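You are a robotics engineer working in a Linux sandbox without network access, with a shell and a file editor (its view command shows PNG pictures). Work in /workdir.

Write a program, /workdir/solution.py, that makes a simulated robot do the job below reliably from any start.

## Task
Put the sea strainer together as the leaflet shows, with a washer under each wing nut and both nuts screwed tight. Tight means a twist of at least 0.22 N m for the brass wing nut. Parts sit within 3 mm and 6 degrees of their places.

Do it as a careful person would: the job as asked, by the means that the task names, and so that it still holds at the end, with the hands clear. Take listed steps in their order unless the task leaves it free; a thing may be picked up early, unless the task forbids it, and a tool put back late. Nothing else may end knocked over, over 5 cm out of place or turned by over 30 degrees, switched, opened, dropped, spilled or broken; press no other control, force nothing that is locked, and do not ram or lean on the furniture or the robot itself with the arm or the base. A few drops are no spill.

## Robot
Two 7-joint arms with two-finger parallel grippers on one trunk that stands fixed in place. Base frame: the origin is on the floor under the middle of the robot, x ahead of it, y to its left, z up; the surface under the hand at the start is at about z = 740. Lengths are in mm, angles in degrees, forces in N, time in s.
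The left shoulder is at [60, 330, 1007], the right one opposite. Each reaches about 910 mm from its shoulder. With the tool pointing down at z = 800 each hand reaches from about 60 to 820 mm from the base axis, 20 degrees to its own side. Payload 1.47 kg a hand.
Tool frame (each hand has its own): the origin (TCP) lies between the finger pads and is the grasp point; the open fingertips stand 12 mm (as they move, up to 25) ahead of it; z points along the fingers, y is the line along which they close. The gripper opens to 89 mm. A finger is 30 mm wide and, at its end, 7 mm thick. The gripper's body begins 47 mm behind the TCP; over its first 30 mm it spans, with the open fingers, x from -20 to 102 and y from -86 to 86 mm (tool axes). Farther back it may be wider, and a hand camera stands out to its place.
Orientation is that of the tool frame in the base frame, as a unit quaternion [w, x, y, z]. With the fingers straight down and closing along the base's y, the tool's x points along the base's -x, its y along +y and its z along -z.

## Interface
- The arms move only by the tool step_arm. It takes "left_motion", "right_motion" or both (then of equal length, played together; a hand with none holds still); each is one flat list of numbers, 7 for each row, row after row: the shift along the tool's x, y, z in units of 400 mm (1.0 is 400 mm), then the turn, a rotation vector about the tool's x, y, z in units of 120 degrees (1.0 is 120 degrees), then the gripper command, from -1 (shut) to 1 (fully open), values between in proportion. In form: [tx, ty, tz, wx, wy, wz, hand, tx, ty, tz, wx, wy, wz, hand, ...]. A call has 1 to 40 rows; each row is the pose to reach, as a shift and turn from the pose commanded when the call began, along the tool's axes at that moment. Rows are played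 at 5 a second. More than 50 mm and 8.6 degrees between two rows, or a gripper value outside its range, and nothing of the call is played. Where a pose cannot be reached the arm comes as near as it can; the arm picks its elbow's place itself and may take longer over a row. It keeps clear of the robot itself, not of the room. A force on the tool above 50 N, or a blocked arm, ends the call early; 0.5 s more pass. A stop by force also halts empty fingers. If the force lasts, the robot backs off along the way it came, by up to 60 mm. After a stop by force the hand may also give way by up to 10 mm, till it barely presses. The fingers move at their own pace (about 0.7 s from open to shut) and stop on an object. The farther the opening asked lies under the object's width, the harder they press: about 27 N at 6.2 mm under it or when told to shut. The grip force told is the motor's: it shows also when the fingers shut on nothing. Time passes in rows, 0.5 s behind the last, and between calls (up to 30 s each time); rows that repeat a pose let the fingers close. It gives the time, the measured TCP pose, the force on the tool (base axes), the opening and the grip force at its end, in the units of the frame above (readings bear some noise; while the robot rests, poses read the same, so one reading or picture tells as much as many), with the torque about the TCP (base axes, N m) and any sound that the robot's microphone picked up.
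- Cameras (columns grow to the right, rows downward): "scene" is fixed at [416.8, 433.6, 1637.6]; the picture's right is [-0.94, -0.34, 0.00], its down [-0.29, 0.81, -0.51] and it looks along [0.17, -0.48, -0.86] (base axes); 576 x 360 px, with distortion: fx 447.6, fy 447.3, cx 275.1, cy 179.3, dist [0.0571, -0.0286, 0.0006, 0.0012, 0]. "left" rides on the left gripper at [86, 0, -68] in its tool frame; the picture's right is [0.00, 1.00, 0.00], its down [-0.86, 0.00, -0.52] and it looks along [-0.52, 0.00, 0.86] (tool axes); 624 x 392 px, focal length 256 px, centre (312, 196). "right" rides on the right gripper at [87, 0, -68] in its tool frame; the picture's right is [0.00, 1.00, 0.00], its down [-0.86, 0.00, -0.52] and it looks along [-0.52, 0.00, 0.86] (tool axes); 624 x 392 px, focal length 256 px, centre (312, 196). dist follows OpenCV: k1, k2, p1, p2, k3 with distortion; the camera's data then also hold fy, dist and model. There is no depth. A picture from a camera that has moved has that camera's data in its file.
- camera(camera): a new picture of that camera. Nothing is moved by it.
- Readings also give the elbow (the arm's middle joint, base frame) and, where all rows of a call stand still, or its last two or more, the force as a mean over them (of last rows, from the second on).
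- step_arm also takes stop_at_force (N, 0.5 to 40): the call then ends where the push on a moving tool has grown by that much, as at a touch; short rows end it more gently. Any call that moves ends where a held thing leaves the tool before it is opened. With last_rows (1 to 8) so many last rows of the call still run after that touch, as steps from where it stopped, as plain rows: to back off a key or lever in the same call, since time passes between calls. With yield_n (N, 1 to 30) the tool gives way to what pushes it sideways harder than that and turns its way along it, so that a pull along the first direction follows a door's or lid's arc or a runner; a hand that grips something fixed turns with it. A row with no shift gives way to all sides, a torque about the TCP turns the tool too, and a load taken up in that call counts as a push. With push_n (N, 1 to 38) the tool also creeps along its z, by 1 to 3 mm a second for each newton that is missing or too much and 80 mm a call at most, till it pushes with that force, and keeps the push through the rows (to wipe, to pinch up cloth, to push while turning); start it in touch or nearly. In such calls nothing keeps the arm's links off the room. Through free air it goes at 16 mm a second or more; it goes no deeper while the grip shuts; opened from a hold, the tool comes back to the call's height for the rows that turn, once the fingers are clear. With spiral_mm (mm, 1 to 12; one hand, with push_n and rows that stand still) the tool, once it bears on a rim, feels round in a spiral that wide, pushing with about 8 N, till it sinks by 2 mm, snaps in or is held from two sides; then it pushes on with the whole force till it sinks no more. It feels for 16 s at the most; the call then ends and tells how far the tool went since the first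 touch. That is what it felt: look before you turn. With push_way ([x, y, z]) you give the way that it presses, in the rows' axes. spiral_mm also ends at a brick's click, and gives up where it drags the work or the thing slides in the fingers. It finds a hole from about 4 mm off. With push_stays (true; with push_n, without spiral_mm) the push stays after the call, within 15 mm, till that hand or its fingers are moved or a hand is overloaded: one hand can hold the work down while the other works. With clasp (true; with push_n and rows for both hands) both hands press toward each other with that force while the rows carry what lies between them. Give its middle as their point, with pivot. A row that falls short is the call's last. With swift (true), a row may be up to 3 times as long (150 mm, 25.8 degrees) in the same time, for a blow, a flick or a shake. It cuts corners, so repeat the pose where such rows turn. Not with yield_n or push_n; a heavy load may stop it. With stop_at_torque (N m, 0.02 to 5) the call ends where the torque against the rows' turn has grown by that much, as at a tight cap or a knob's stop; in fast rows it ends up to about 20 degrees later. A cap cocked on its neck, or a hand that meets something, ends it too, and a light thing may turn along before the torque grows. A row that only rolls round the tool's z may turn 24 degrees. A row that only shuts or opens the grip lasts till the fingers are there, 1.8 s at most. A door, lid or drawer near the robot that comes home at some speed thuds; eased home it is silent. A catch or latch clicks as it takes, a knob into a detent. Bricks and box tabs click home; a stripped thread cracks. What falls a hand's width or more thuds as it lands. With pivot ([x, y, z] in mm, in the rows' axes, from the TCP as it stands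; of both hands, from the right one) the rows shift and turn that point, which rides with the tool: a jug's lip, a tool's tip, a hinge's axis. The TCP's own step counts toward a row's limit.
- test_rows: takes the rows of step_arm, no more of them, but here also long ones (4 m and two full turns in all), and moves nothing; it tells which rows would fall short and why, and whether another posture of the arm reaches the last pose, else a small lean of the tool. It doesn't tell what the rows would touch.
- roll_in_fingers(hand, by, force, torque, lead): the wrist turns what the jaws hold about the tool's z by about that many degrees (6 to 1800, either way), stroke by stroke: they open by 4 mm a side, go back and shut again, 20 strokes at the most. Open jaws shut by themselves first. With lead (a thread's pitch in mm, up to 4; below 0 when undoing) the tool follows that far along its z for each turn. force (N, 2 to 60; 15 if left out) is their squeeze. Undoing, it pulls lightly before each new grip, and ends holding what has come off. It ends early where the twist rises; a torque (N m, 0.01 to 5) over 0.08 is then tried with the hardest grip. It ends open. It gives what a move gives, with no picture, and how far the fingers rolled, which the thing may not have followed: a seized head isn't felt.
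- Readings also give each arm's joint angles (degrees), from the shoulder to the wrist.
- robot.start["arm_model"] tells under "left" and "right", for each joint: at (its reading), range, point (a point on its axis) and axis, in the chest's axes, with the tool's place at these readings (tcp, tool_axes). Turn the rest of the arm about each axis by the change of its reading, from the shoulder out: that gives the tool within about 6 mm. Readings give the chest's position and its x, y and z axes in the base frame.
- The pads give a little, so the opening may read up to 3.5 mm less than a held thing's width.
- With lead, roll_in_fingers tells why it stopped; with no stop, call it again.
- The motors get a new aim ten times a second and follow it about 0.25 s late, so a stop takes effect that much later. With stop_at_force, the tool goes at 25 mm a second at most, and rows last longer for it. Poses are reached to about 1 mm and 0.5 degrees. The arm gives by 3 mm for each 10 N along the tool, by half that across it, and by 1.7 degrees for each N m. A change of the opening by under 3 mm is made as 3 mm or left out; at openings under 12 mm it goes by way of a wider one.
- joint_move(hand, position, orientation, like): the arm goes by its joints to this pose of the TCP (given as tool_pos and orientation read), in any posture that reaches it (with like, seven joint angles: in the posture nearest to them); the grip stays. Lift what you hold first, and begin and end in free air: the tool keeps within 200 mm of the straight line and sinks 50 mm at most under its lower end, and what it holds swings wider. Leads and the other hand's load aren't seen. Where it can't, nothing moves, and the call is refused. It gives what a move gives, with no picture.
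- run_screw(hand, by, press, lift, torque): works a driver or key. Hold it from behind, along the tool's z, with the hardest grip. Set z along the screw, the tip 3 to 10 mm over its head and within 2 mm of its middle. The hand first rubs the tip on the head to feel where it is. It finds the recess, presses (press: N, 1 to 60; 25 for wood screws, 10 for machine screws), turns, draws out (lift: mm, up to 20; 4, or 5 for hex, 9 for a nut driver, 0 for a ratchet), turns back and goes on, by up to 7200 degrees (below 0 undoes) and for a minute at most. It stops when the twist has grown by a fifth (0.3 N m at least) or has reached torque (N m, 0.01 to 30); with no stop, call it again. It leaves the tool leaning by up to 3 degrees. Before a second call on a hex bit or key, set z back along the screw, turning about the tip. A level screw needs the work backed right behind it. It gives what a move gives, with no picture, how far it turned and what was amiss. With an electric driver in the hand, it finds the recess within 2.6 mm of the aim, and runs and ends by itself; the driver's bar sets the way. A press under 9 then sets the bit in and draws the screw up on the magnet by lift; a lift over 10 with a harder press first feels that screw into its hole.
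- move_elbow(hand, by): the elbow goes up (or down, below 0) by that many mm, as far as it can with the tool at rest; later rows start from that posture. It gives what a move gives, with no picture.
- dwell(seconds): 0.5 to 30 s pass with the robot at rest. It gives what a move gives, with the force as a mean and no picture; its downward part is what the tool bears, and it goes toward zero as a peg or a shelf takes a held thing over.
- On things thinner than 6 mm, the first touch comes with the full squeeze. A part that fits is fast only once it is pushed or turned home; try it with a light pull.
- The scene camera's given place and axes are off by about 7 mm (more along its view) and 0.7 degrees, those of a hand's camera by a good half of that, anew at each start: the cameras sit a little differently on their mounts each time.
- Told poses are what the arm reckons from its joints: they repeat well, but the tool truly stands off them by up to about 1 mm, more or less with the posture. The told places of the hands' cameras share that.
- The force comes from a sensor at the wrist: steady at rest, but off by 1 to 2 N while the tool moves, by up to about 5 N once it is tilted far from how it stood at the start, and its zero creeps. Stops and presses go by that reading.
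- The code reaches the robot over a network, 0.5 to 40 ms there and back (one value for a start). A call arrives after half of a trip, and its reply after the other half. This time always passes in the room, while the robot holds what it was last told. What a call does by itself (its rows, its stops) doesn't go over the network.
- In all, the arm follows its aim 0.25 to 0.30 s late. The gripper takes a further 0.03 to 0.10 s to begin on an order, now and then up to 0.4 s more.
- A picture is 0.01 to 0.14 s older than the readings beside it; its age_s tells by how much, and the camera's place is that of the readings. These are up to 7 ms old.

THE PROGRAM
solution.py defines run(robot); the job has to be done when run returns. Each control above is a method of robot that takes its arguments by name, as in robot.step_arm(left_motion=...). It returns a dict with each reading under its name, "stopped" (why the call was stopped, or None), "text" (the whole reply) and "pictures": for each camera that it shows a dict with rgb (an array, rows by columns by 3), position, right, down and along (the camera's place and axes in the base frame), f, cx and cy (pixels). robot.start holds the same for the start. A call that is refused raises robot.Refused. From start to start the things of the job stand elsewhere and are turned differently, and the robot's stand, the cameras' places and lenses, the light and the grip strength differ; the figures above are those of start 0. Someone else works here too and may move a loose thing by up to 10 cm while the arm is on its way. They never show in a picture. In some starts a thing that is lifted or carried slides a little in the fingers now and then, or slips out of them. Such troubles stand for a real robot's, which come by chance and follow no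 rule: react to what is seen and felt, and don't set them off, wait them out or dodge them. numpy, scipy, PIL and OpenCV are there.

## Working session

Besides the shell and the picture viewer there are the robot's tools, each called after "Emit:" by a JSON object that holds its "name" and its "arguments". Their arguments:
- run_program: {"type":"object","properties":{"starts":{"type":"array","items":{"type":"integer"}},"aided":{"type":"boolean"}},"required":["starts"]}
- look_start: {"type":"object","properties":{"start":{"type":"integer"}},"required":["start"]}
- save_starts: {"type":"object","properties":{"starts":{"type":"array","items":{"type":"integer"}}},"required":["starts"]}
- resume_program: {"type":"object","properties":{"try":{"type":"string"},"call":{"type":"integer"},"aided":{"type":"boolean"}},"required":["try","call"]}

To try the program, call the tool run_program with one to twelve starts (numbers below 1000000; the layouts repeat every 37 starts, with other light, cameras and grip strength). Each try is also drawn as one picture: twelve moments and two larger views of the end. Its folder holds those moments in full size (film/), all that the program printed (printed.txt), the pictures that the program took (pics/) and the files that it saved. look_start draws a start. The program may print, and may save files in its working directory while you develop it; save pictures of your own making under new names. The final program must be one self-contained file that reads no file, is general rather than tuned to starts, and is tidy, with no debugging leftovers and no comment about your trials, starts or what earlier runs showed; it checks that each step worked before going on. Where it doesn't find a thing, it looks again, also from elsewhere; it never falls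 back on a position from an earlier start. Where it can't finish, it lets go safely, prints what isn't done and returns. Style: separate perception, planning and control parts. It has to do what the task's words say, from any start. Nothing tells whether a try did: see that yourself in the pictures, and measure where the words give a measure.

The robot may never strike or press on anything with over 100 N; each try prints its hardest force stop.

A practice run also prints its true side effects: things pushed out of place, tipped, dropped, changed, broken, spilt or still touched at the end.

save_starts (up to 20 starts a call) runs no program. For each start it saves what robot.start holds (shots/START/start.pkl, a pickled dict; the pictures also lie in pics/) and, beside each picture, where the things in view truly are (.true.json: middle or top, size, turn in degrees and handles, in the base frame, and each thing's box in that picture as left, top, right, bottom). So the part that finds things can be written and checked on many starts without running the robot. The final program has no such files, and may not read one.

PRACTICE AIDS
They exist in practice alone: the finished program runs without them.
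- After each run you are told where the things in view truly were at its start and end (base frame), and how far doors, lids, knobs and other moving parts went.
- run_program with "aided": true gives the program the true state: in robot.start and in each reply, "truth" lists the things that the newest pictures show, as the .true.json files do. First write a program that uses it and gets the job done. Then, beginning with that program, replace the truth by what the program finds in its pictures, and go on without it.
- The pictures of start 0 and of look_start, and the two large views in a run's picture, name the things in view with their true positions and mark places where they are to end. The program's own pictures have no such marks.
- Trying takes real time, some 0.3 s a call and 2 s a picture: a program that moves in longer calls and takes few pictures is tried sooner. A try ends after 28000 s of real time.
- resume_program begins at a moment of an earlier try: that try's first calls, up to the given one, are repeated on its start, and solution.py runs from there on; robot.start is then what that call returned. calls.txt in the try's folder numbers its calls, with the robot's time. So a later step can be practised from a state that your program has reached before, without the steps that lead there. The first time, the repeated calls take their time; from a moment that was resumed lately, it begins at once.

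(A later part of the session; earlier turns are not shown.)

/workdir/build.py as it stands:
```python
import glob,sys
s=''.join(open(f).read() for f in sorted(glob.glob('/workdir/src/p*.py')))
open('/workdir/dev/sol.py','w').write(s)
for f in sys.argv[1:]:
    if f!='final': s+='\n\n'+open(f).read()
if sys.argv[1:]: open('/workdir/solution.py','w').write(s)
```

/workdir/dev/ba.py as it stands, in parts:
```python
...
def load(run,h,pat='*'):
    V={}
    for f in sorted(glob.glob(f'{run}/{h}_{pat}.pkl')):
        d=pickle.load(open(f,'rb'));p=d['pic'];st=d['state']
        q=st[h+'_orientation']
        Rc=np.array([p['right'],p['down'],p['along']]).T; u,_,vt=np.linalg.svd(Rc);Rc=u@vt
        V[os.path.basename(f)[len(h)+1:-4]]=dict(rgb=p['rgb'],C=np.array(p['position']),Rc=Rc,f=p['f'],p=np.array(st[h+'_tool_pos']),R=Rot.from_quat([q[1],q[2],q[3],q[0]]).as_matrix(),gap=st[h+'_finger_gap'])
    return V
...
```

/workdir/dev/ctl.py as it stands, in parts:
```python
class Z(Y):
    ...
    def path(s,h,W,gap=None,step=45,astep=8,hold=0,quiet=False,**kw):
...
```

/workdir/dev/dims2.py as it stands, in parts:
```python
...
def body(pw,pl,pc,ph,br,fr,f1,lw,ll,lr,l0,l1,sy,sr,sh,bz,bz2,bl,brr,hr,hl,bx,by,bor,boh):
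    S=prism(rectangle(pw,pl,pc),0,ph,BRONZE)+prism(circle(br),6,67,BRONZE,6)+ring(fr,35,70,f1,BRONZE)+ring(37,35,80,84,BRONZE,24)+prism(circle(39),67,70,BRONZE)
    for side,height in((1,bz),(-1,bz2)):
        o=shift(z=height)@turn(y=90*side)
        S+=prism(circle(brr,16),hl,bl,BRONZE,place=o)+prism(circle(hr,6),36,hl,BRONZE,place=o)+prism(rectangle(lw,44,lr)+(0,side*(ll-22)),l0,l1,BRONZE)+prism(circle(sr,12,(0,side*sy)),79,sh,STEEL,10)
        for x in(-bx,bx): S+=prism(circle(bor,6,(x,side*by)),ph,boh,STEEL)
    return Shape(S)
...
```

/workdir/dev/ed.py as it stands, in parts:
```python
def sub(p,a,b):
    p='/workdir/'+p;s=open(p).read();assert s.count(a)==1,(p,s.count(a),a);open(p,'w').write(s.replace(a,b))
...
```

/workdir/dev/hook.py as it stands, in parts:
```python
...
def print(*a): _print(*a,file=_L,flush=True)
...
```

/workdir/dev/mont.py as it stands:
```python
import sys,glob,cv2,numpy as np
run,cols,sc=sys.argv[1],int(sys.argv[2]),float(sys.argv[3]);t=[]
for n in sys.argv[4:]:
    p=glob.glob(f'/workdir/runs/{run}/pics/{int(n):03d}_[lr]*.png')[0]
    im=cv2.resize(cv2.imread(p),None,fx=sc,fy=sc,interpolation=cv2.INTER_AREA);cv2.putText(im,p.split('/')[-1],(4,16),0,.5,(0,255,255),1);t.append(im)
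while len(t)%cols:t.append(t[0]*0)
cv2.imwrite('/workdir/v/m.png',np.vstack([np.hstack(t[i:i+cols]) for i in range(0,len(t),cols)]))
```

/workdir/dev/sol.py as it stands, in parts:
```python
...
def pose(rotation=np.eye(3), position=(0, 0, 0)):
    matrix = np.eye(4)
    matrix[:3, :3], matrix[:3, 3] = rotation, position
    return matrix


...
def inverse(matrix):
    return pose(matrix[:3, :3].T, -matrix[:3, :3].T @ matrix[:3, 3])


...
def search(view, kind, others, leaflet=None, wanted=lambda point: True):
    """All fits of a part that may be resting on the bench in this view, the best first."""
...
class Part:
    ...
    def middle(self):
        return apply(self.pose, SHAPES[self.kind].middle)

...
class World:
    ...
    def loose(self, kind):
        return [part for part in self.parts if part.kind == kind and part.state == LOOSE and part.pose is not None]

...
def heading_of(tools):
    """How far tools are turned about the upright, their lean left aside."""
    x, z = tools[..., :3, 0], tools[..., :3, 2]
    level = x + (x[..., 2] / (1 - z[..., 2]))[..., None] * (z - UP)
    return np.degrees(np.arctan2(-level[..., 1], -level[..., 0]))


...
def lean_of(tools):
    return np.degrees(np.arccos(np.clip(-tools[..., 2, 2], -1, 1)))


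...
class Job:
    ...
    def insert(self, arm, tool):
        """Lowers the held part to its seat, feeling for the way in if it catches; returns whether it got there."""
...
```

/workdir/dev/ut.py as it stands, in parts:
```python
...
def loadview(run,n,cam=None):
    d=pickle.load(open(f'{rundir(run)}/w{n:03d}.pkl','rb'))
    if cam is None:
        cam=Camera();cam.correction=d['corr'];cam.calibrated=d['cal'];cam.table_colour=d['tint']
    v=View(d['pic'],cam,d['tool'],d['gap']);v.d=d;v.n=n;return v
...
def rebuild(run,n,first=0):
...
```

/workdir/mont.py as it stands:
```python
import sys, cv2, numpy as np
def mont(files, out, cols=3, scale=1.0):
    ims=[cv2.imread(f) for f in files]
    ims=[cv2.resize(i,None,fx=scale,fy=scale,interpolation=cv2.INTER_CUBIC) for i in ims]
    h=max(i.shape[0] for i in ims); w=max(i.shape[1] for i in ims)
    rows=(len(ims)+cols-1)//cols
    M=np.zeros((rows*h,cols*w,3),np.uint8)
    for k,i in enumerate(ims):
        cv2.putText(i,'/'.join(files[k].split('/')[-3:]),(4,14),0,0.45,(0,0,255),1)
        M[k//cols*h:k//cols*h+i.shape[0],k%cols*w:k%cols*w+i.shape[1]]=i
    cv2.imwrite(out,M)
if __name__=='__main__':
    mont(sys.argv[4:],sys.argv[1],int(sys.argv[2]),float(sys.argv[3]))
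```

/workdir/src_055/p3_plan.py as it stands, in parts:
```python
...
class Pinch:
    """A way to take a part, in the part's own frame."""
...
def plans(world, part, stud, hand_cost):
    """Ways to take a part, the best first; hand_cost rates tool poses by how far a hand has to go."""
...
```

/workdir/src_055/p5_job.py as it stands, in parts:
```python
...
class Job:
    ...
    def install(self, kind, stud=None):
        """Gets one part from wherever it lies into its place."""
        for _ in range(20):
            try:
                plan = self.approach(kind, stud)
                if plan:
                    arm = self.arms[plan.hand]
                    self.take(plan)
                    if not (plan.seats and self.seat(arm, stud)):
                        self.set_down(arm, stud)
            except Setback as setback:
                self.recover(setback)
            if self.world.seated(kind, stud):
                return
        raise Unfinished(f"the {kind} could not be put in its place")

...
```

Emit:
{"name": "run_program", "arguments": {"starts": [330,331,332,333,334,335,336,337]}}

```text
start 330: the program ran to its end; ended at 800 s after 578 calls; force stops 0; side effects: none; picture: runs/056_start330/film.png
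truly, at the start (base frame, mm): strainer basket middle [553.0, 29.0, 783.0], turned 161.0 degrees; lid seal middle [664.0, 451.0, 748.0], turned -89.0 degrees; clear lid middle [543.0, 284.0, 758.0], turned -144.0 degrees; lid yoke middle [744.0, -80.0, 750.0], turned -92.0 degrees; steel washer middle [635.0, -42.0, 749.0], turned -90.0 degrees; steel washer middle [635.0, -98.0, 749.0], turned -90.0 degrees; brass wing nut middle [749.0, 52.0, 749.0], turned 38.0 degrees; brass wing nut middle [422.0, -41.0, 749.0], turned -137.0 degrees
truly, at the end (base frame, mm): lid seal middle [620.0, 109.0, 822.0], turned -118.0 degrees; clear lid middle [621.0, 109.0, 835.0], turned -159.0 degrees; lid yoke middle [621.0, 110.0, 835.0], turned -90.0 degrees; steel washer middle [621.0, 178.0, 840.0], turned 1.0 degrees; steel washer middle [621.0, 42.0, 840.0], turned 0.0 degrees; brass wing nut middle [620.0, 42.0, 852.0], turned -29.0 degrees; brass wing nut middle [620.0, 178.0, 852.0], turned 177.0 degrees
The strainer is put together and both nuts are tight.

start 331: the program ran to its end; ended at 764 s after 543 calls; force stops 0; side effects: none; picture: runs/056_start331/film.png
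truly, at the start (base frame, mm): strainer basket middle [481.0, 104.0, 783.0], turned -164.0 degrees; lid seal middle [538.0, 229.0, 742.0], turned -67.0 degrees; clear lid middle [726.0, 82.0, 758.0], turned -120.0 degrees; lid yoke middle [714.0, -150.0, 749.0], turned -60.0 degrees; steel washer middle [594.0, -90.0, 749.0], turned -89.0 degrees; steel washer middle [585.0, -148.0, 749.0], turned -90.0 degrees; brass wing nut middle [475.0, -245.0, 749.0], turned 90.0 degrees; brass wing nut middle [379.0, 64.0, 749.0], turned -19.0 degrees
truly, at the end (base frame, mm): lid seal middle [570.0, 61.0, 822.0], turned -84.0 degrees; clear lid middle [571.0, 59.0, 835.0], turned -120.0 degrees; lid yoke middle [571.0, 59.0, 835.0], turned -90.0 degrees; steel washer middle [570.0, -8.0, 840.0], turned -159.0 degrees; steel washer middle [570.0, 128.0, 840.0], turned 0.0 degrees; brass wing nut middle [570.0, 128.0, 852.0], turned -25.0 degrees; brass wing nut middle [570.0, -8.0, 852.0], turned -42.0 degrees
The strainer is put together and both nuts are tight.

start 332: the program ran to its end; ended at 749 s after 566 calls; force stops 0; side effects: none; picture: runs/056_start332/film.png
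truly, at the start (base frame, mm): strainer basket middle [648.0, 24.0, 783.0], turned 4.0 degrees; lid seal middle [663.0, 297.0, 742.0], turned -55.0 degrees; clear lid middle [426.0, 157.0, 758.0], turned 89.0 degrees; lid yoke middle [727.0, -118.0, 748.0], turned -116.0 degrees; steel washer middle [585.0, -42.0, 749.0], turned -90.0 degrees; steel washer middle [585.0, -98.0, 749.0], turned -90.0 degrees; brass wing nut middle [409.0, 2.0, 749.0], turned -11.0 degrees; brass wing nut middle [659.0, 170.0, 749.0], turned -23.0 degrees
truly, at the end (base frame, mm): lid seal middle [571.0, 110.0, 822.0], turned -66.0 degrees; clear lid middle [571.0, 110.0, 835.0], turned 89.0 degrees; lid yoke middle [571.0, 111.0, 835.0], turned -90.0 degrees; steel washer middle [570.0, 42.0, 840.0], turned 0.0 degrees; steel washer middle [570.0, 178.0, 840.0], turned 0.0 degrees; brass wing nut middle [570.0, 178.0, 852.0], turned 1.0 degrees; brass wing nut middle [570.0, 42.0, 852.0], turned -30.0 degrees
The strainer is put together and both nuts are tight.

start 333: the program ran to its end; ended at 795 s after 547 calls; force stops 0; side effects: none; picture: runs/056_start333/film.png
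truly, at the start (base frame, mm): strainer basket middle [493.0, 207.0, 783.0], turned -100.0 degrees; lid seal middle [678.0, 221.0, 750.0], turned -88.0 degrees; clear lid middle [654.0, 86.0, 758.0], turned 75.0 degrees; lid yoke middle [750.0, -266.0, 749.0], turned -99.0 degrees; steel washer middle [635.0, -192.0, 749.0], turned -90.0 degrees; steel washer middle [635.0, -248.0, 749.0], turned -90.0 degrees; brass wing nut middle [731.0, -95.0, 749.0], turned -9.0 degrees; brass wing nut middle [609.0, -131.0, 749.0], turned -23.0 degrees
truly, at the end (base frame, mm): lid seal middle [619.0, -40.0, 822.0], turned -103.0 degrees; clear lid middle [621.0, -40.0, 835.0], turned 72.0 degrees; lid yoke middle [621.0, -40.0, 835.0], turned -90.0 degrees; steel washer middle [620.0, -109.0, 840.0], turned 1.0 degrees; steel washer middle [621.0, 27.0, 840.0], turned 1.0 degrees; brass wing nut middle [620.0, 28.0, 852.0], turned -19.0 degrees; brass wing nut middle [620.0, -108.0, 852.0], turned -132.0 degrees
Trying again: a wing nut is not tight yet.
The strainer is put together and both nuts are tight.

start 334: the program ran to its end; ended at 1470 s after 1041 calls; force stops 0; side effects: none; picture: runs/056_start334/film.png
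truly, at the start (base frame, mm): strainer basket middle [584.0, -43.0, 783.0], turned -178.0 degrees; lid seal middle [667.0, -300.0, 750.0], turned 88.0 degrees; clear lid middle [724.0, -174.0, 758.0], turned 176.0 degrees; lid yoke middle [624.0, 211.0, 752.0], turned 98.0 degrees; steel washer middle [717.0, 143.0, 749.0], turned 93.0 degrees; steel washer middle [715.0, 198.0, 749.0], turned 90.0 degrees; brass wing nut middle [525.0, 95.0, 749.0], turned -99.0 degrees; brass wing nut middle [561.0, 35.0, 749.0], turned 163.0 degrees; strainer leaflet middle [392.0, -10.0, 873.0], turned 89.0 degrees
truly, at the end (base frame, mm): lid seal middle [730.0, -11.0, 822.0], turned 39.0 degrees; clear lid middle [729.0, -11.0, 835.0], turned -140.0 degrees; lid yoke middle [729.0, -11.0, 835.0], turned 90.0 degrees; steel washer middle [729.0, -78.0, 840.0], turned 91.0 degrees; steel washer middle [729.0, 58.0, 840.0], turned 114.0 degrees; brass wing nut middle [730.0, 58.0, 852.0], turned -162.0 degrees; brass wing nut middle [730.0, -78.0, 852.0], turned -96.0 degrees; screw box middle [340.0, 490.0, 765.0], turned 95.0 degrees; protection tape middle [340.0, -540.0, 764.0], turned 90.0 degrees
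Trying again: the basket slipped out of the fingers.
Trying again: the fingers did not close on the washer.
Trying again: the fingers did not close on the washer.
Trying again: the washer does not sit in its place.
Trying again: the washer did not come up well.
Trying again: the washer did not come up well.
Trying again: the fingers did not close on the washer.
Trying again: the right arm fell short of its pose.
Trying again: the washer did not come up well.
Trying again: the washer slipped out of the fingers.
Trying again: the washer did not come up well.
Trying again: the washer slipped out of the fingers.
Trying again: the fingers did not close on the washer.
Trying again: the fingers did not close on the washer.
Trying again: the fingers did not close on the washer.
Trying again: the fingers did not close on the washer.
Trying again: the fingers did not close on the washer.
Trying again: the nut slipped out of the fingers.
Trying again: the nut slipped out of the fingers.
The strainer is put together and both nuts are tight.

start 335: the program ran to its end; ended at 767 s after 574 calls; force stops 0; side effects: none; picture: runs/056_start335/film.png
truly, at the start (base frame, mm): strainer basket middle [607.0, 138.0, 783.0], turned -16.0 degrees; lid seal middle [561.0, 277.0, 747.0], turned -85.0 degrees; clear lid middle [377.0, -78.0, 758.0], turned -158.0 degrees; lid yoke middle [663.0, -212.0, 749.0], turned -91.0 degrees; steel washer middle [585.0, -192.0, 749.0], turned -90.0 degrees; steel washer middle [585.0, -248.0, 749.0], turned -90.0 degrees; brass wing nut middle [434.0, 42.0, 749.0], turned 84.0 degrees; brass wing nut middle [397.0, -246.0, 749.0], turned -59.0 degrees
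truly, at the end (base frame, mm): lid seal middle [570.0, -41.0, 822.0], turned -100.0 degrees; clear lid middle [571.0, -41.0, 835.0], turned -147.0 degrees; lid yoke middle [571.0, -40.0, 835.0], turned -90.0 degrees; steel washer middle [571.0, 28.0, 840.0], turned 3.0 degrees; brass wing nut middle [570.0, 28.0, 852.0], turned -118.0 degrees; brass wing nut middle [570.0, -108.0, 852.0], turned 31.0 degrees
Trying again: the fingers did not close on the basket.
The strainer is put together and both nuts are tight.

start 336: the program ran to its end; ended at 910 s after 676 calls; force stops 0; side effects: none; picture: runs/056_start336/film.png
truly, at the start (base frame, mm): strainer basket middle [410.0, 8.0, 783.0], turned 131.0 degrees; lid seal middle [511.0, 219.0, 742.0], turned -53.0 degrees; clear lid middle [359.0, 149.0, 758.0], turned 171.0 degrees; lid yoke middle [657.0, -225.0, 752.0], turned -97.0 degrees; steel washer middle [585.0, -142.0, 749.0], turned -90.0 degrees; steel washer middle [585.0, -198.0, 749.0], turned -90.0 degrees; brass wing nut middle [669.0, -50.0, 749.0], turned 154.0 degrees; brass wing nut middle [429.0, -101.0, 749.0], turned -169.0 degrees
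truly, at the end (base frame, mm): lid seal middle [569.0, 9.0, 822.0], turned -61.0 degrees; clear lid middle [570.0, 10.0, 835.0], turned 141.0 degrees; lid yoke middle [571.0, 10.0, 835.0], turned -90.0 degrees; steel washer middle [569.0, -58.0, 840.0], turned 0.0 degrees; steel washer middle [571.0, 78.0, 840.0], turned -1.0 degrees; brass wing nut middle [570.0, -58.0, 852.0], turned -13.0 degrees; brass wing nut middle [570.0, 78.0, 852.0], turned -139.0 degrees
Trying again: the seal does not sit in its place.
Trying again: the nut slipped out of the fingers.
Trying again: the nut slipped out of the fingers.
Trying again: the nut slipped out of the fingers.
The strainer is put together and both nuts are tight.

start 337: the program ran to its end; ended at 867 s after 649 calls; force stops 0; side effects: none; picture: runs/056_start337/film.png
truly, at the start (base frame, mm): strainer basket middle [589.0, -146.0, 783.0], turned -157.0 degrees; lid seal middle [620.0, 217.0, 742.0], turned -78.0 degrees; clear lid middle [722.0, 57.0, 758.0], turned 138.0 degrees; lid yoke middle [831.0, -308.0, 748.0], turned -58.0 degrees; steel washer middle [685.0, -242.0, 749.0], turned -90.0 degrees; steel washer middle [685.0, -298.0, 749.0], turned -90.0 degrees; brass wing nut middle [577.0, -62.0, 749.0], turned 129.0 degrees; brass wing nut middle [605.0, -294.0, 749.0], turned 140.0 degrees
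truly, at the end (base frame, mm): lid seal middle [671.0, -90.0, 822.0], turned -118.0 degrees; clear lid middle [670.0, -91.0, 835.0], turned 137.0 degrees; lid yoke middle [671.0, -90.0, 835.0], turned 90.0 degrees; brass wing nut middle [670.0, -158.0, 852.0], turned 30.0 degrees; brass wing nut middle [670.0, -22.0, 852.0], turned -107.0 degrees
Trying again: a finger met something over the seal.
Trying again: the nut slipped out of the fingers.
Trying again: the nut slipped out of the fingers.
The strainer is put together and both nuts are tight.
```

```bash
cd /workdir && cmp solution.py final_056.py && echo same && ls runs/056_start334/pics | grep png | tr '\n' ' '
```

```text
same
000_left.png 000_right.png 000_scene.png 007_left.png 012_left.png 015_left.png 020_left.png 026_right.png 030_right.png 033_right.png 037_right.png 041_right.png 045_right.png 051_right.png 060_right.png 063_right.png 066_right.png 073_right.png 076_right.png 085_right.png 090_right.png 093_right.png 097_right.png 1006_right.png 1010_right.png 1018_right.png 1023_left.png 103_right.png 1048_left.png 1055_right.png 106_right.png 1074_right.png 1079_left.png 1088_left.png 1093_right.png 1102_right.png 115_right.png 118_right.png 122_right.png 126_right.png 131_right.png 135_right.png 143_right.png 148_left.png 152_left.png 157_left.png 171_left.png 175_left.png 180_left.png 185_left.png 192_left.png 197_left.png 200_left.png 210_left.png 213_left.png 220_left.png 223_left.png 231_left.png 234_left.png 237_left.png 247_left.png 250_left.png 255_left.png 258_left.png 261_left.png 264_left.png 269_left.png 273_left.png 276_left.png 283_left.png 286_left.png 288_left.png 290_left.png 292_left.png 294_left.png 301_left.png 306_left.png 309_left.png 312_left.png 315_left.png 318_left.png 324_right.png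 327_right.png 331_right.png 334_right.png 338_right.png 341_right.png 355_left.png 358_left.png 362_left.png 375_left.png 378_left.png 384_right.png 388_right.png 403_left.png 406_left.png 418_left.png 422_left.png 426_left.png 437_left.png 440_left.png 443_left.png 446_left.png 452_right.png 455_right.png 467_right.png 473_left.png 476_left.png 487_left.png 490_left.png 493_left.png 497_left.png 500_left.png 503_left.png 514_left.png 517_left.png 520_left.png 523_left.png 533_left.png 536_left.png 540_left.png 545_left.png 548_left.png 568_left.png 571_left.png 581_left.png 584_left.png 593_left.png 596_left.png 602_left.png 605_left.png 613_left.png 617_left.png 620_left.png 625_left.png 632_left.png 635_left.png 640_left.png 652_right.png 655_right.png 660_right.png 673_right.png 676_right.png 681_right.png 690_right.png 693_right.png 699_right.png 702_right.png 711_right.png 714_right.png 718_right.png 723_right.png 731_right.png 738_right.png 745_right.png 752_right.png 759_right.png 767_right.png 774_right.png 781_right.png 788_left.png 791_left.png 796_left.png 809_left.png 812_left.png 817_left.png 826_left.png 829_left.png 834_left.png 844_left.png 847_left.png 852_left.png 855_left.png 857_left.png 866_left.png 869_left.png 873_left.png 878_left.png 886_left.png 893_left.png 900_left.png 907_left.png 914_left.png 921_left.png 929_left.png 936_left.png 943_left.png 950_left.png 957_right.png 961_right.png 966_right.png 972_right.png 976_right.png 982_right.png 989_left.png 993_left.png 999_left.png 
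```

View /workdir/runs/056_start334/film.png

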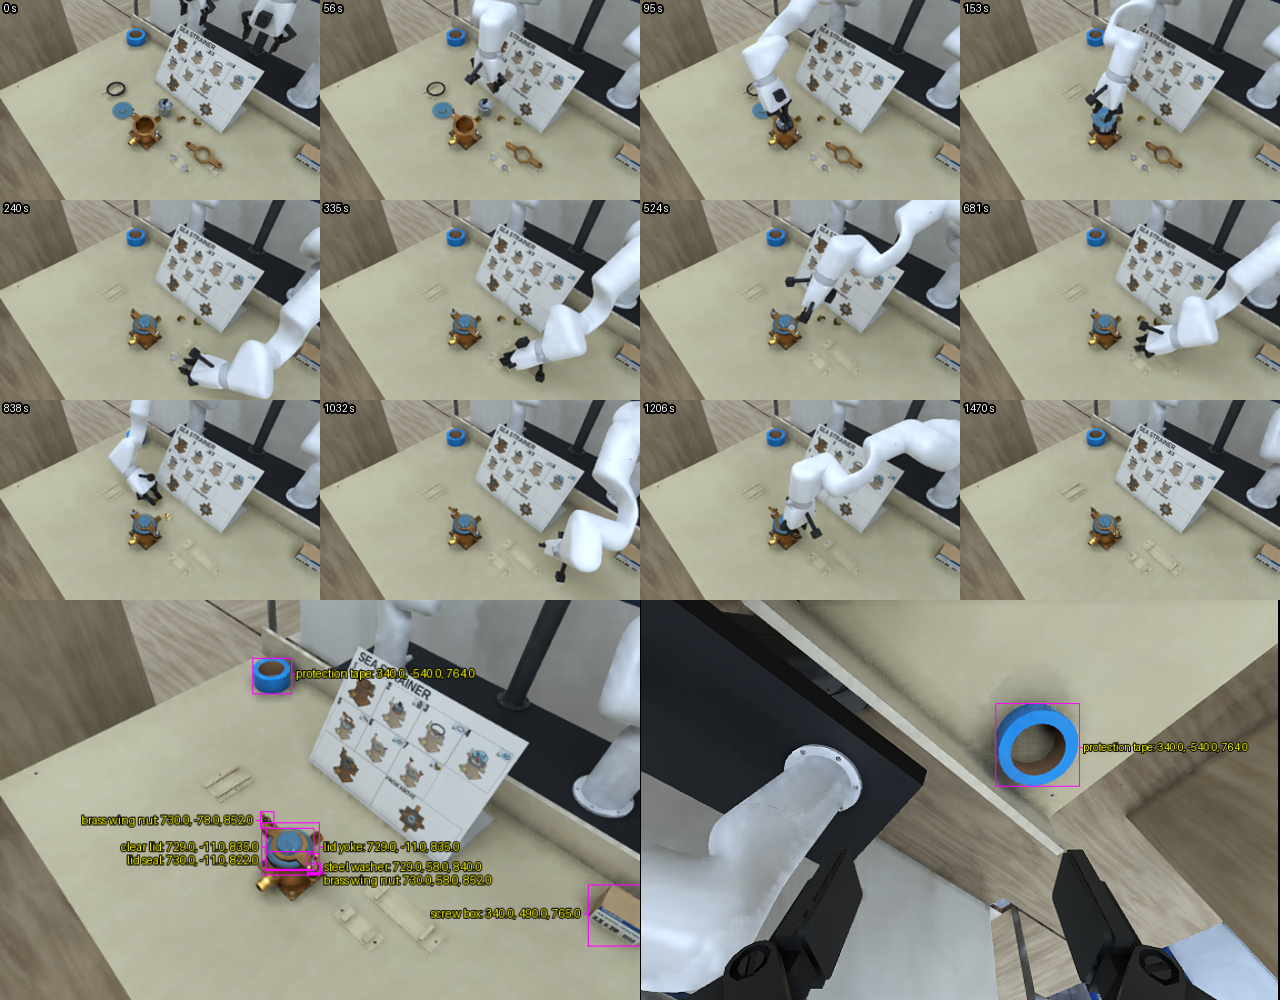

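```bash
cd /workdir && python dev/mont.py 056_start334 4 0.62 185 192 197 200 210 213 220 223 231 234 237 247 250 255 258 261 264 269 273 276 && python - <<'E'
import glob,json,numpy as np,sys
sys.path.insert(0,'dev')
from ut import *
v=loadview('055_start208',12)
for p in sorted(glob.glob('/workdir/runs/056_start334/pics/*_[lr]*.json'),key=lambda p:int(p.split('/')[-1].split('_')[0])):
    n=int(p.split('/')[-1].split('_')[0])
    if 180<n<645:
        j=json.load(open(p));axes=Rotation.from_matrix(np.array([j['right'],j['down'],j['along']]).T).as_matrix()
        T=pose(axes,j['position'])@inverse(v.told)@v.tool
        print(p.split('/')[-1][:5],T[:3,3].round(),'hd%.0f ln%.0f'%(heading_of(T),lean_of(T)),end=' | ')
E
```

```text
185_l [731.  -8. 891.] hd90 ln35 | 192_l [731.  -9. 885.] hd90 ln35 | 197_l [719. 203. 851.] hd105 ln54 | 200_l [713. 209. 801.] hd105 ln53 | 210_l [714. 152. 853.] hd105 ln53 | 213_l [715. 153. 801.] hd104 ln54 | 220_l [714. 153. 786.] hd105 ln54 | 223_l [728. -69. 892.] hd105 ln54 | 231_l [727. -69. 904.] hd105 ln53 | 234_l [701. 204. 850.] hd120 ln55 | 237_l [702. 202. 803.] hd120 ln48 | 247_l [706. 194. 889.] hd48 ln0 | 250_l [706. 195. 889.] hd168 ln0 | 255_l [706. 193. 889.] hd-72 ln0 | 258_l [696. 192. 858.] hd-93 ln36 | 261_l [696. 191. 805.] hd-93 ln37 | 264_l [703. 192. 900.] hd-105 ln0 | 269_l [704. 191. 899.] hd48 ln0 | 273_l [703. 191. 900.] hd168 ln0 | 276_l [703. 190. 900.] hd-72 ln0 | 283_l [695. 191. 787.] hd-85 ln39 | 286_l [729.  65. 888.] hd-90 ln54 | 288_l [730.  61. 900.] hd-91 ln57 | 290_l [730.  54. 910.] hd-91 ln57 | 292_l [730.  51. 916.] hd-91 ln57 | 294_l [730.  48. 919.] hd-91 ln57 | 301_l [731.  48. 929.] hd-91 ln57 | 306_l [720.  62. 908.] hd58 ln10 | 309_l [705.  69. 945.] hd58 ln10 | 312_l [706.  68. 950.] hd38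 ln10 | 315_l [705.  68. 948.] hd158 ln10 | 318_l [706.  68. 948.] hd-82 ln10 | 324_r [722.  -0. 891.] hd-134 ln20 | 327_r [680.  10. 898.] hd-42 ln10 | 331_r [678. -51. 898.] hd61 ln10 | 334_r [722. -60. 893.] hd132 ln20 | 338_r [731.  28. 947.] hd-97 ln53 | 341_r [729.  28. 893.] hd-97 ln53 | 355_l [721.  31. 952.] hd-140 ln52 | 358_l [724.  31. 900.] hd-140 ln53 | 362_l [730.  48. 897.] hd101 ln55 | 375_l [722.  31. 957.] hd-142 ln52 | 378_l [723.  31. 901.] hd-142 ln52 | 384_r [728.  31. 948.] hd-127 ln43 | 388_r [728.  27. 895.] hd-113 ln52 | 403_l [732.  52. 945.] hd101 ln55 | 406_l [733.  48. 896.] hd100 ln54 | 418_l [730.  47. 961.] hd99 ln53 | 422_l [727.  28. 905.] hd-144 ln51 | 426_l [732.  40. 895.] hd129 ln43 | 437_l [683.  57. 940.] hd119 ln20 | 440_l [684.  57. 940.] hd36 ln20 | 443_l [683.  56. 940.] hd156 ln20 | 446_l [683.  57. 940.] hd-84 ln20 | 452_r [728.  15. 942.] hd-86 ln54 | 455_r [728.  14. 895.] hd-85 ln55 | 467_r [728.  14. 953.] hd-101 ln54 | 473_l [729.  35. 950.] hd111 ln45 | 476_l [729.  33. 899.] hd111 ln45 | 487_l [680.  49. 941.] hd98 ln20 | 490_l [679.  49. 940.] hd36 ln20 | 493_l [679.  49. 941.] hd155 ln20 | 497_l [679.  49. 940.] hd-84 ln20 | 500_l [717.  30. 947.] hd119 ln45 | 503_l [716.  32. 894.] hd119 ln45 | 514_l [715.  35. 947.] hd118 ln53 | 517_l [694.  37. 947.] hd105 ln10 | 520_l [674. 138. 846.] hd90 ln54 | 523_l [674. 138. 792.] hd90 ln54 | 533_l [674. 125. 881.] hd42 ln0 | 536_l [673. 127. 882.] hd162 ln0 | 540_l [673. 127. 881.] hd-78 ln0 | 545_l [667. 135. 848.] hd119 ln53 | 548_l [669. 131. 794.] hd120 ln46 | 568_l [642.  85. 847.] hd90 ln54 | 571_l [677. 131. 793.] hd90 ln54 | 581_l [675. 132. 846.] hd90 ln54 | 584_l [676. 117. 794.] hd90 ln54 | 593_l [676. 118. 847.] hd90 ln54 | 596_l [676.  99. 793.] hd90 ln54 | 602_l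 [675.  99. 781.] hd90 ln53 | 605_l [731.  68. 891.] hd91 ln54 | 613_l [730.  67. 902.] hd91 ln52 | 617_l [563.  40. 863.] hd-107 ln25 | 620_l [564.  39. 811.] hd-107 ln25 | 625_l [563.  39. 783.] hd-107 ln25 | 632_l [519.  96. 863.] hd171 ln8 | 635_l [518.  95. 808.] hd171 ln8 | 640_l [519.  96. 782.] hd171 ln8 | 
```

View /workdir/v/m.png

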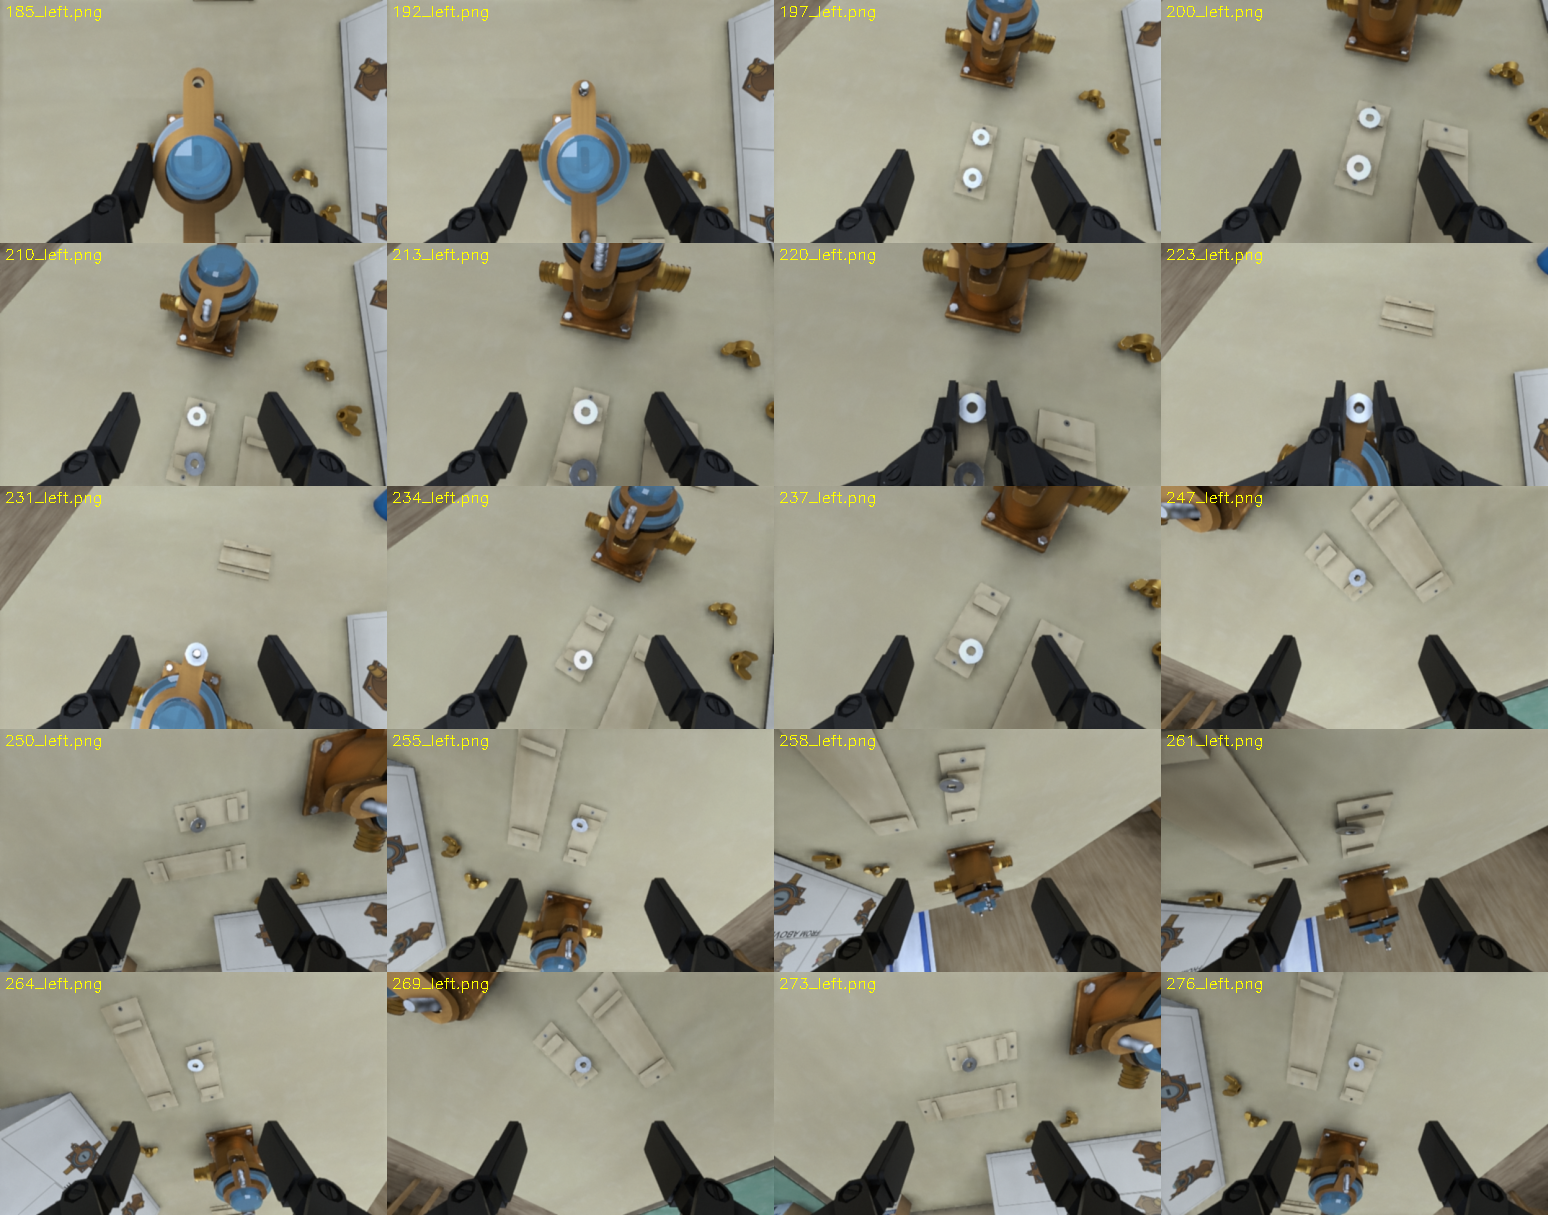

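```bash
cd /workdir && python - <<'E'
import glob,re
for f in sorted(glob.glob('runs/0[2-5]*/log.txt')):
    kind=None;L=open(f).read().split('\n');body=''
    for i,l in enumerate(L):
        if '] body' in l: body=l.split('body')[1][:22]
        m=re.search(r"== install \('(\w+)",l)
        if m: kind=m.group(1)
        if kind=='washer' and ' take ' in l:
            ln=int(re.search(r' ln(\d+)',l).group(1)); z=float(re.search(r'sc[\d.]+ \[([^\]]*)\]',l).group(1).split()[2])
            if z>745 and z<760 and (ln>9 or 'DETOUR' in l):
                nxt=next((x for x in L[i+1:] if 'Trying' in x or 'let_go' in x),'')
                st=int(f.split('start')[1].split('/')[0])
                print(f.split('/')[1],'L%d'%(st%37),body,re.sub(' +',' ',l.split('take')[1].split('|')[0])[:95],'->',re.sub(' +',' ',nxt)[:45])
E
grep -n "by_pads =" -B3 -A2 src_035/p3_plan.py | cut -c1-170; cat dev/lay.py | head -30; ls shots | tr '\n' ' '
```

```text
035_start112 L1  [731.9  -9.5 740. ] -  v39 left [716. 153.4 776. ] hd105 ln55 seats w22 e0 c103 sc0.97 [719. 142.3 749.2] tl1  -> [174] let_go [729.4 -67.6 875. ] hd105 ln55 g
246-        underside = (0, 0, 0.8 - 0.8 * np.sign(place[2, 2]))
247-        by_corner = [Pinch(underside, way, 0.0, 3.5, 22.3, 30.0, leans=(46, -46, 54, -54), offset=16.0, press=7.0)
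248-                     for way in compass[:12]]
249:        by_pads = [Pinch((0, 0, 0.8), way, 4.6, 3.0, 23.5, 36.0, leans=(0,)) for way in compass[:12]]
250-        return by_corner + by_pads * bool(place[2, 3] > TABLE_Z + 4.5)
251-    return nut_pinches(place, compass[:12])
--
366-        heights = np.array([apply(part.pose, pinch.point)[2] for _, pinch in options])
367-        costs += 12 * np.maximum(heights.max() - heights - 1.5, 0) + 5 * askew * (heights < TABLE_Z + 4.5)
368-    if part.kind == "washer":
369:        by_pads = 60 * abs(tools[:, :3, 1] @ world.body[:3, 0]) + 25 * len(part.failed_grips)
370-        costs = np.where([pinch.press > 0 for _, pinch in options], 70 + 2 * abs(lean_of(tools) - 54), costs + by_pads)
371-    for failed in part.failed_grips:
import json,glob,numpy as np
def truth(n):
    T={}
    for c in ('scene','left','right'):
        for t in json.load(open(f'/workdir/shots/{n}/pics/000_{c}.true.json'))['things']:
            T[(t['name'],tuple(t.get('centre',t.get('top',[0]))))]=t
    return list(T.values())
if __name__=='__main__':
  for n in range(37):
    T=truth(n);s=f'{n:2d} '
    for k in ['basket','seal','clear','yoke','washer','nut','leaflet']:
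        for t in T:
            if k in t['name']:
                c=t['centre'];s+=f"{k[0:2]}({c[0]:.0f},{c[1]:.0f}"+(f",{t['yaw']:.0f}" if k in('yoke','nut','leaflet') else '')+(f"/{t['tilt']}" if t['tilt'] not in(0,90) else '')+') '
    print(s)
0 1 10 11 12 13 14 15 16 17 18 19 2 20 21 22 23 24 25 26 27 28 29 3 30 31 32 33 34 35 36 4 5 6 7 8 9 
```

```bash
cd /workdir && python dev/mont.py 056_start334 4 0.62 283 286 288 290 292 294 301 306 309 312 338 341 && python - <<'E'
import cv2
im=cv2.imread('/workdir/v/m.png');print(im.shape)
E
```

```text
(729, 1548, 3)
```

View /workdir/v/m.png

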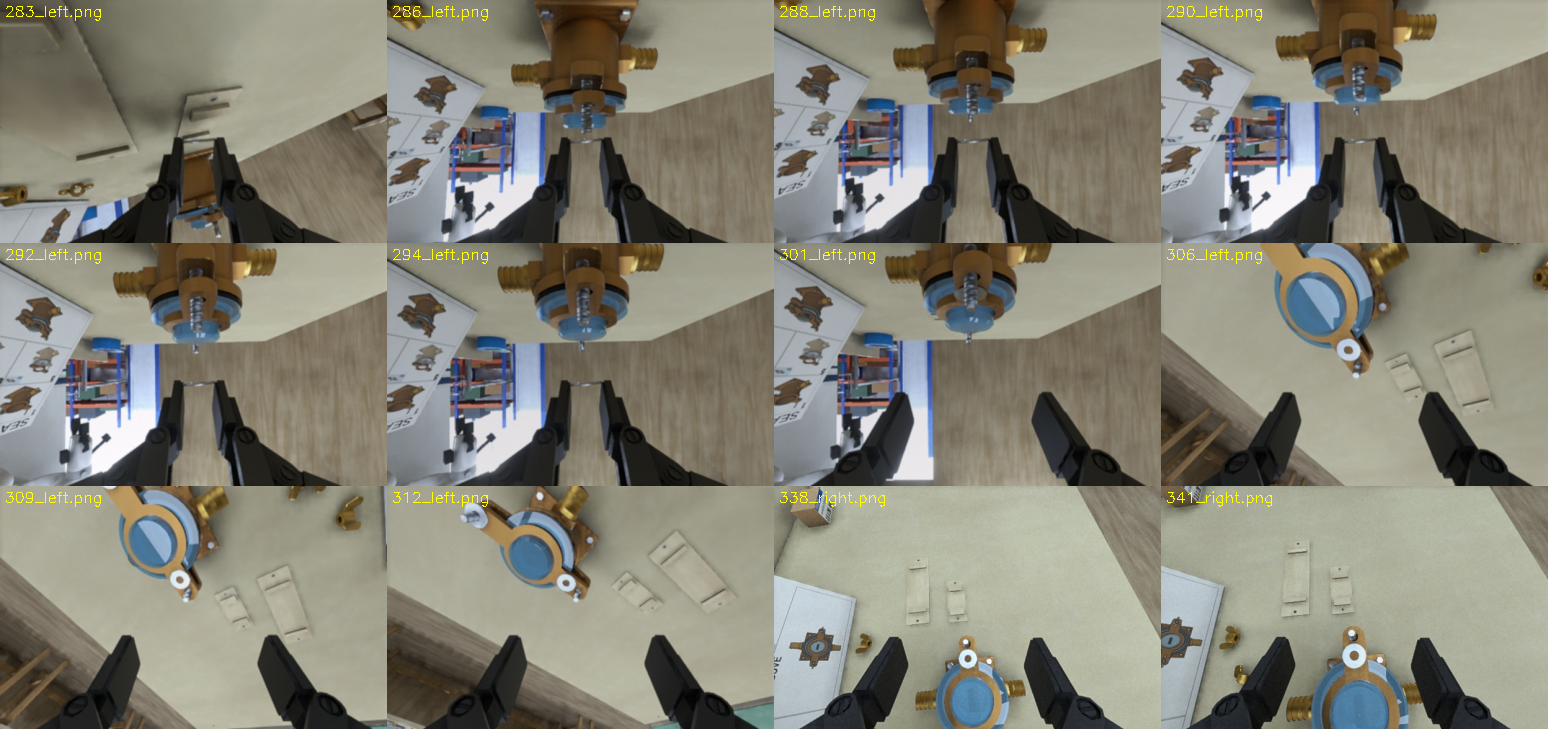

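```bash
cd /workdir && python dev/mont.py 056_start334 4 0.62 503 514 517 523 533 540 548 568 571 584 596 602
```

```text
(no output)
```

View /workdir/v/m.png

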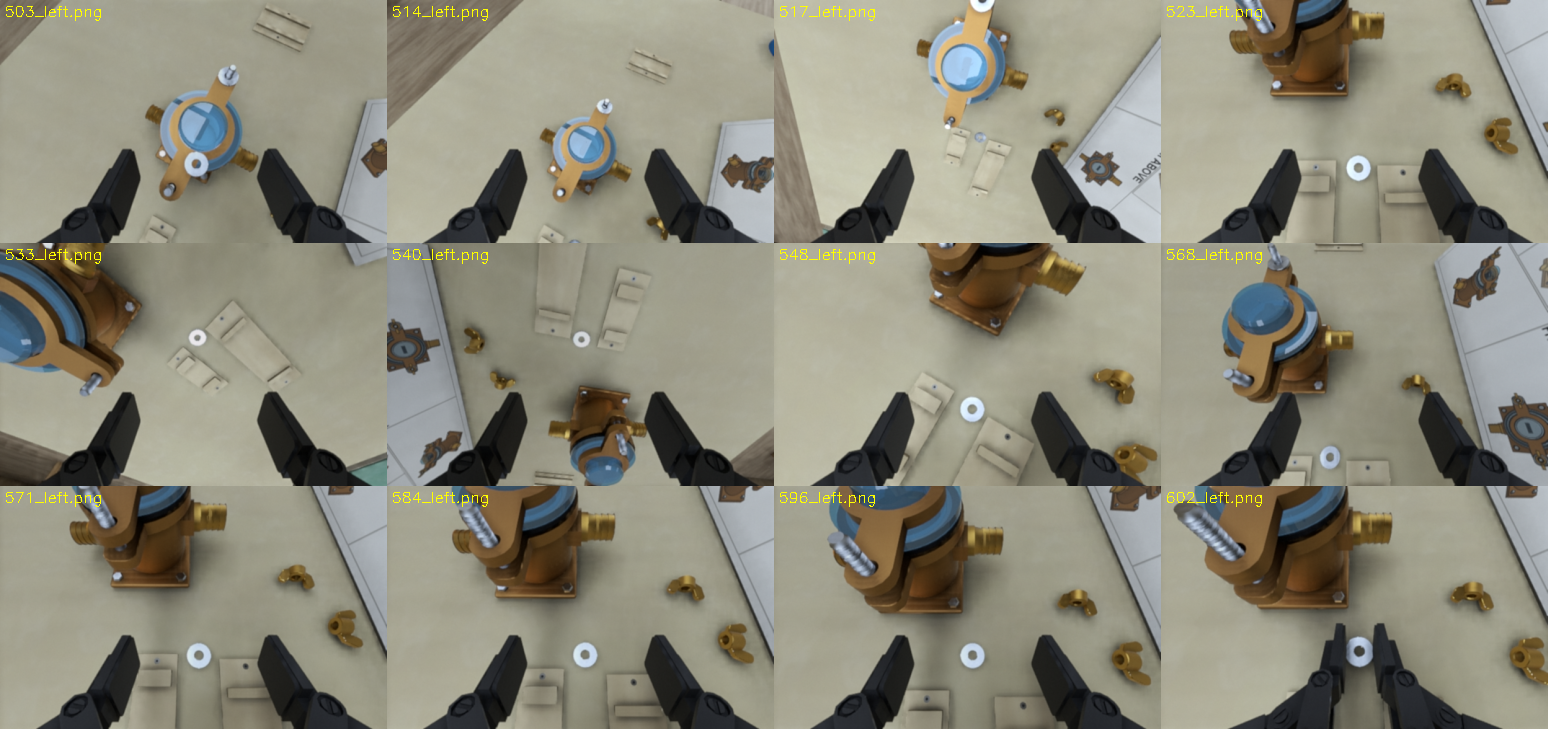

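```bash
cd /workdir && python - <<'E'
import sys; sys.path.insert(0,'dev')
from ed import *
sub('src/p3_plan.py','leans=(46, -46, 54, -54), offset=16.0','leans=(46, 54), offset=16.0')
sub('src/p3_plan.py','''        by_pads = [Pinch((0, 0, 0.8), way, 4.6, 3.0, 23.5, 36.0, leans=(0,)) for way in compass[:12]]
''','''        by_pads = [Pinch((0, 0, 0.8), way, 4.6, 3.0, 23.5, 36.0, leans=leans, cost=cost)
                   for way in compass[:12] for leans, cost in (((0,), 0), ((12, 22), 40))]
''')
sub('src/p5_job.py','''        for _ in range(20):
            try:
                plan''','''        for _ in range(30):
            try:
                plan''')
E
python build.py && cat > dev/t23.py <<'E'
from ut import *
seen=set()
for d in sorted(glob.glob('/workdir/runs/0[345]*/log.txt'),reverse=True):
    run=d.split('/')[-2];st=int(run.split('start')[1])%37
    L=open(d).read()
    if st in seen or '] body' not in L or "install ('washer', 1)" not in L: continue
    import re
    m=re.search(r'take v(\d+)',L[L.index("install ('washer', 1)"):])
    if not m: continue
    seen.add(st);w=rebuild(run,int(m.group(1)));s=f'L{st} {w.body[:2,3].round()} '
    for stud in (1,-1):
        for p in w.loose('washer'):
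            if p.middle[2]>800: continue
            P=plans(w,p,stud,lambda h,t:0)
            s+=' | '+(f"{P[0].hand[0]} ln{lean_of(P[0].tool):.0f} {'S' if P[0].seats else 'D'} c{P[0].cost:.0f}" if P else 'none')
    print(s,flush=True)
E
cd dev && time python t23.py
```

```text
L30 [569. 109.]  | l ln2 S c1 | l ln2 S c16 | r ln2 S c0 | l ln2 S c16
L29 [620. -40.]  | r ln2 S c3 | r ln3 S c3 | r ln2 S c0 | r ln3 S c0
L28 [569.   9.]  | r ln4 S c26 | r ln3 S c0 | r ln4 S c26 | r ln3 S c0
L27 [570. -90.]  | r ln4 S c25 | r ln4 S c0 | r ln4 S c25 | r ln4 S c0
L26 [570.  10.]  | r ln4 S c0 | r ln3 S c16 | r ln4 S c0 | r ln3 S c16
L25 [620. 110.]  | l ln3 S c25 | l ln3 S c23 | l ln3 S c25 | r ln3 S c6
L24 [621. -89.]  | r ln4 S c1 | r ln4 S c26 | r ln4 S c1 | r ln4 S c26
L23 [619.  60.]  | l ln5 S c38 | l ln27 S c58 | r ln5 S c26 | r ln6 S c1
L22 [621.  60.]  | l ln1 S c24 | l ln23 S c58 | r ln1 S c0 | r ln2 S c0
L19 [570.  10.]  | r ln3 S c25 | r ln3 S c0 | r ln3 S c25 | r ln3 S c0
L18 [569. -90.]  | r ln3 S c25 | r ln2 S c0 | r ln3 S c25 | r ln2 S c0
L17 [570.  10.]  | r ln1 S c0 | r ln3 S c16 | r ln1 S c0 | r ln3 S c16
L16 [570. -40.]  | r ln2 S c0 | r ln5 S c26 | r ln2 S c0 | r ln5 S c26
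L15 [571.  60.]  | l ln4 S c25 | r ln3 S c14 | l ln4 S c25 | r ln3 S c0
L13 [571.  60.]  | l ln4 S c9 | r ln2 S c13 | r ln4 S c0 | r ln2 S c0
L12 [571. 110.]  | l ln2 S c16 | l ln1 S c0 | l ln2 S c16 | l ln1 S c0
L9 [620. -40.]  | r ln3 S c2 | r ln3 S c27 | r ln3 S c0 | r ln3 S c25
L6 [570.  11.]  | r ln2 S c0 | r ln4 S c0 | r ln2 S c0 | r ln4 S c0
L36 [570. 110.]  | l ln4 S c25 | l ln2 S c0 | l ln4 S c25 | r ln2 S c0
L35 [571.  60.]  | l ln3 S c14 | l ln4 S c16 | r ln3 S c0 | l ln4 S c16
L33 [570. 109.]  | l ln3 S c0 | l ln4 S c26 | l ln3 S c0 | l ln4 S c26
L31 [570. -90.]  | r ln1 S c0 | r ln2 S c25 | r ln1 S c0 | r ln2 S c25
L7 [570.  10.]  | r ln5 S c26 | r ln4 S c0 | r ln5 S c26 | r ln4 S c0
L4 [670. -90.]  | r ln3 S c12 | r ln3 S c37 | r ln3 S c0 | r ln3 S c25
L2 [569. -40.]  | r ln3 S c0 | r ln4 S c25 | r ln3 S c0 | r ln4 S c25
L21 [670. -90.]  | r ln4 S c38 | r ln2 S c13 | r ln4 S c25 | r ln2 S c0
L20 [620.   9.]  | r ln3 S c44 | r ln4 S c19 | r ln3 S c25 | r ln4 S c0
L1 [732.  -9.]  | l ln22 S c90 | l ln22 S c89 | l ln22 S c65 | l ln22 S c64
L14 [570. -39.]  | r ln3 S c25 | r ln4 S c0 | r ln3 S c25 | r ln4 S c0
L11 [620. -41.]  | r ln3 S c2 | r ln1 S c2 | r ln3 S c0 | r ln1 S c0
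L10 [570.   9.]  | r ln3 S c0 | r ln3 S c25 | r ln3 S c0 | r ln3 S c25
L8 [571. -91.]  | r ln5 S c26 | r ln3 S c0 | r ln5 S c26 | r ln3 S c0
L0 [620. -40.]  | r ln4 S c3 | r ln5 S c29 | r ln4 S c1 | r ln5 S c26
L5 [620. -40.]  | r ln3 S c3 | r ln4 S c28 | r ln3 S c1 | r ln4 S c26
L34 [621. 110.]  | l ln3 S c25 | l ln4 S c18 | l ln3 S c25 | r ln4 S c7
real	2m0.393s
user	2m0.303s
sys	0m3.540s
```

```bash
cd /workdir && python build.py dev/hook.py
```

```text
(no output)
```

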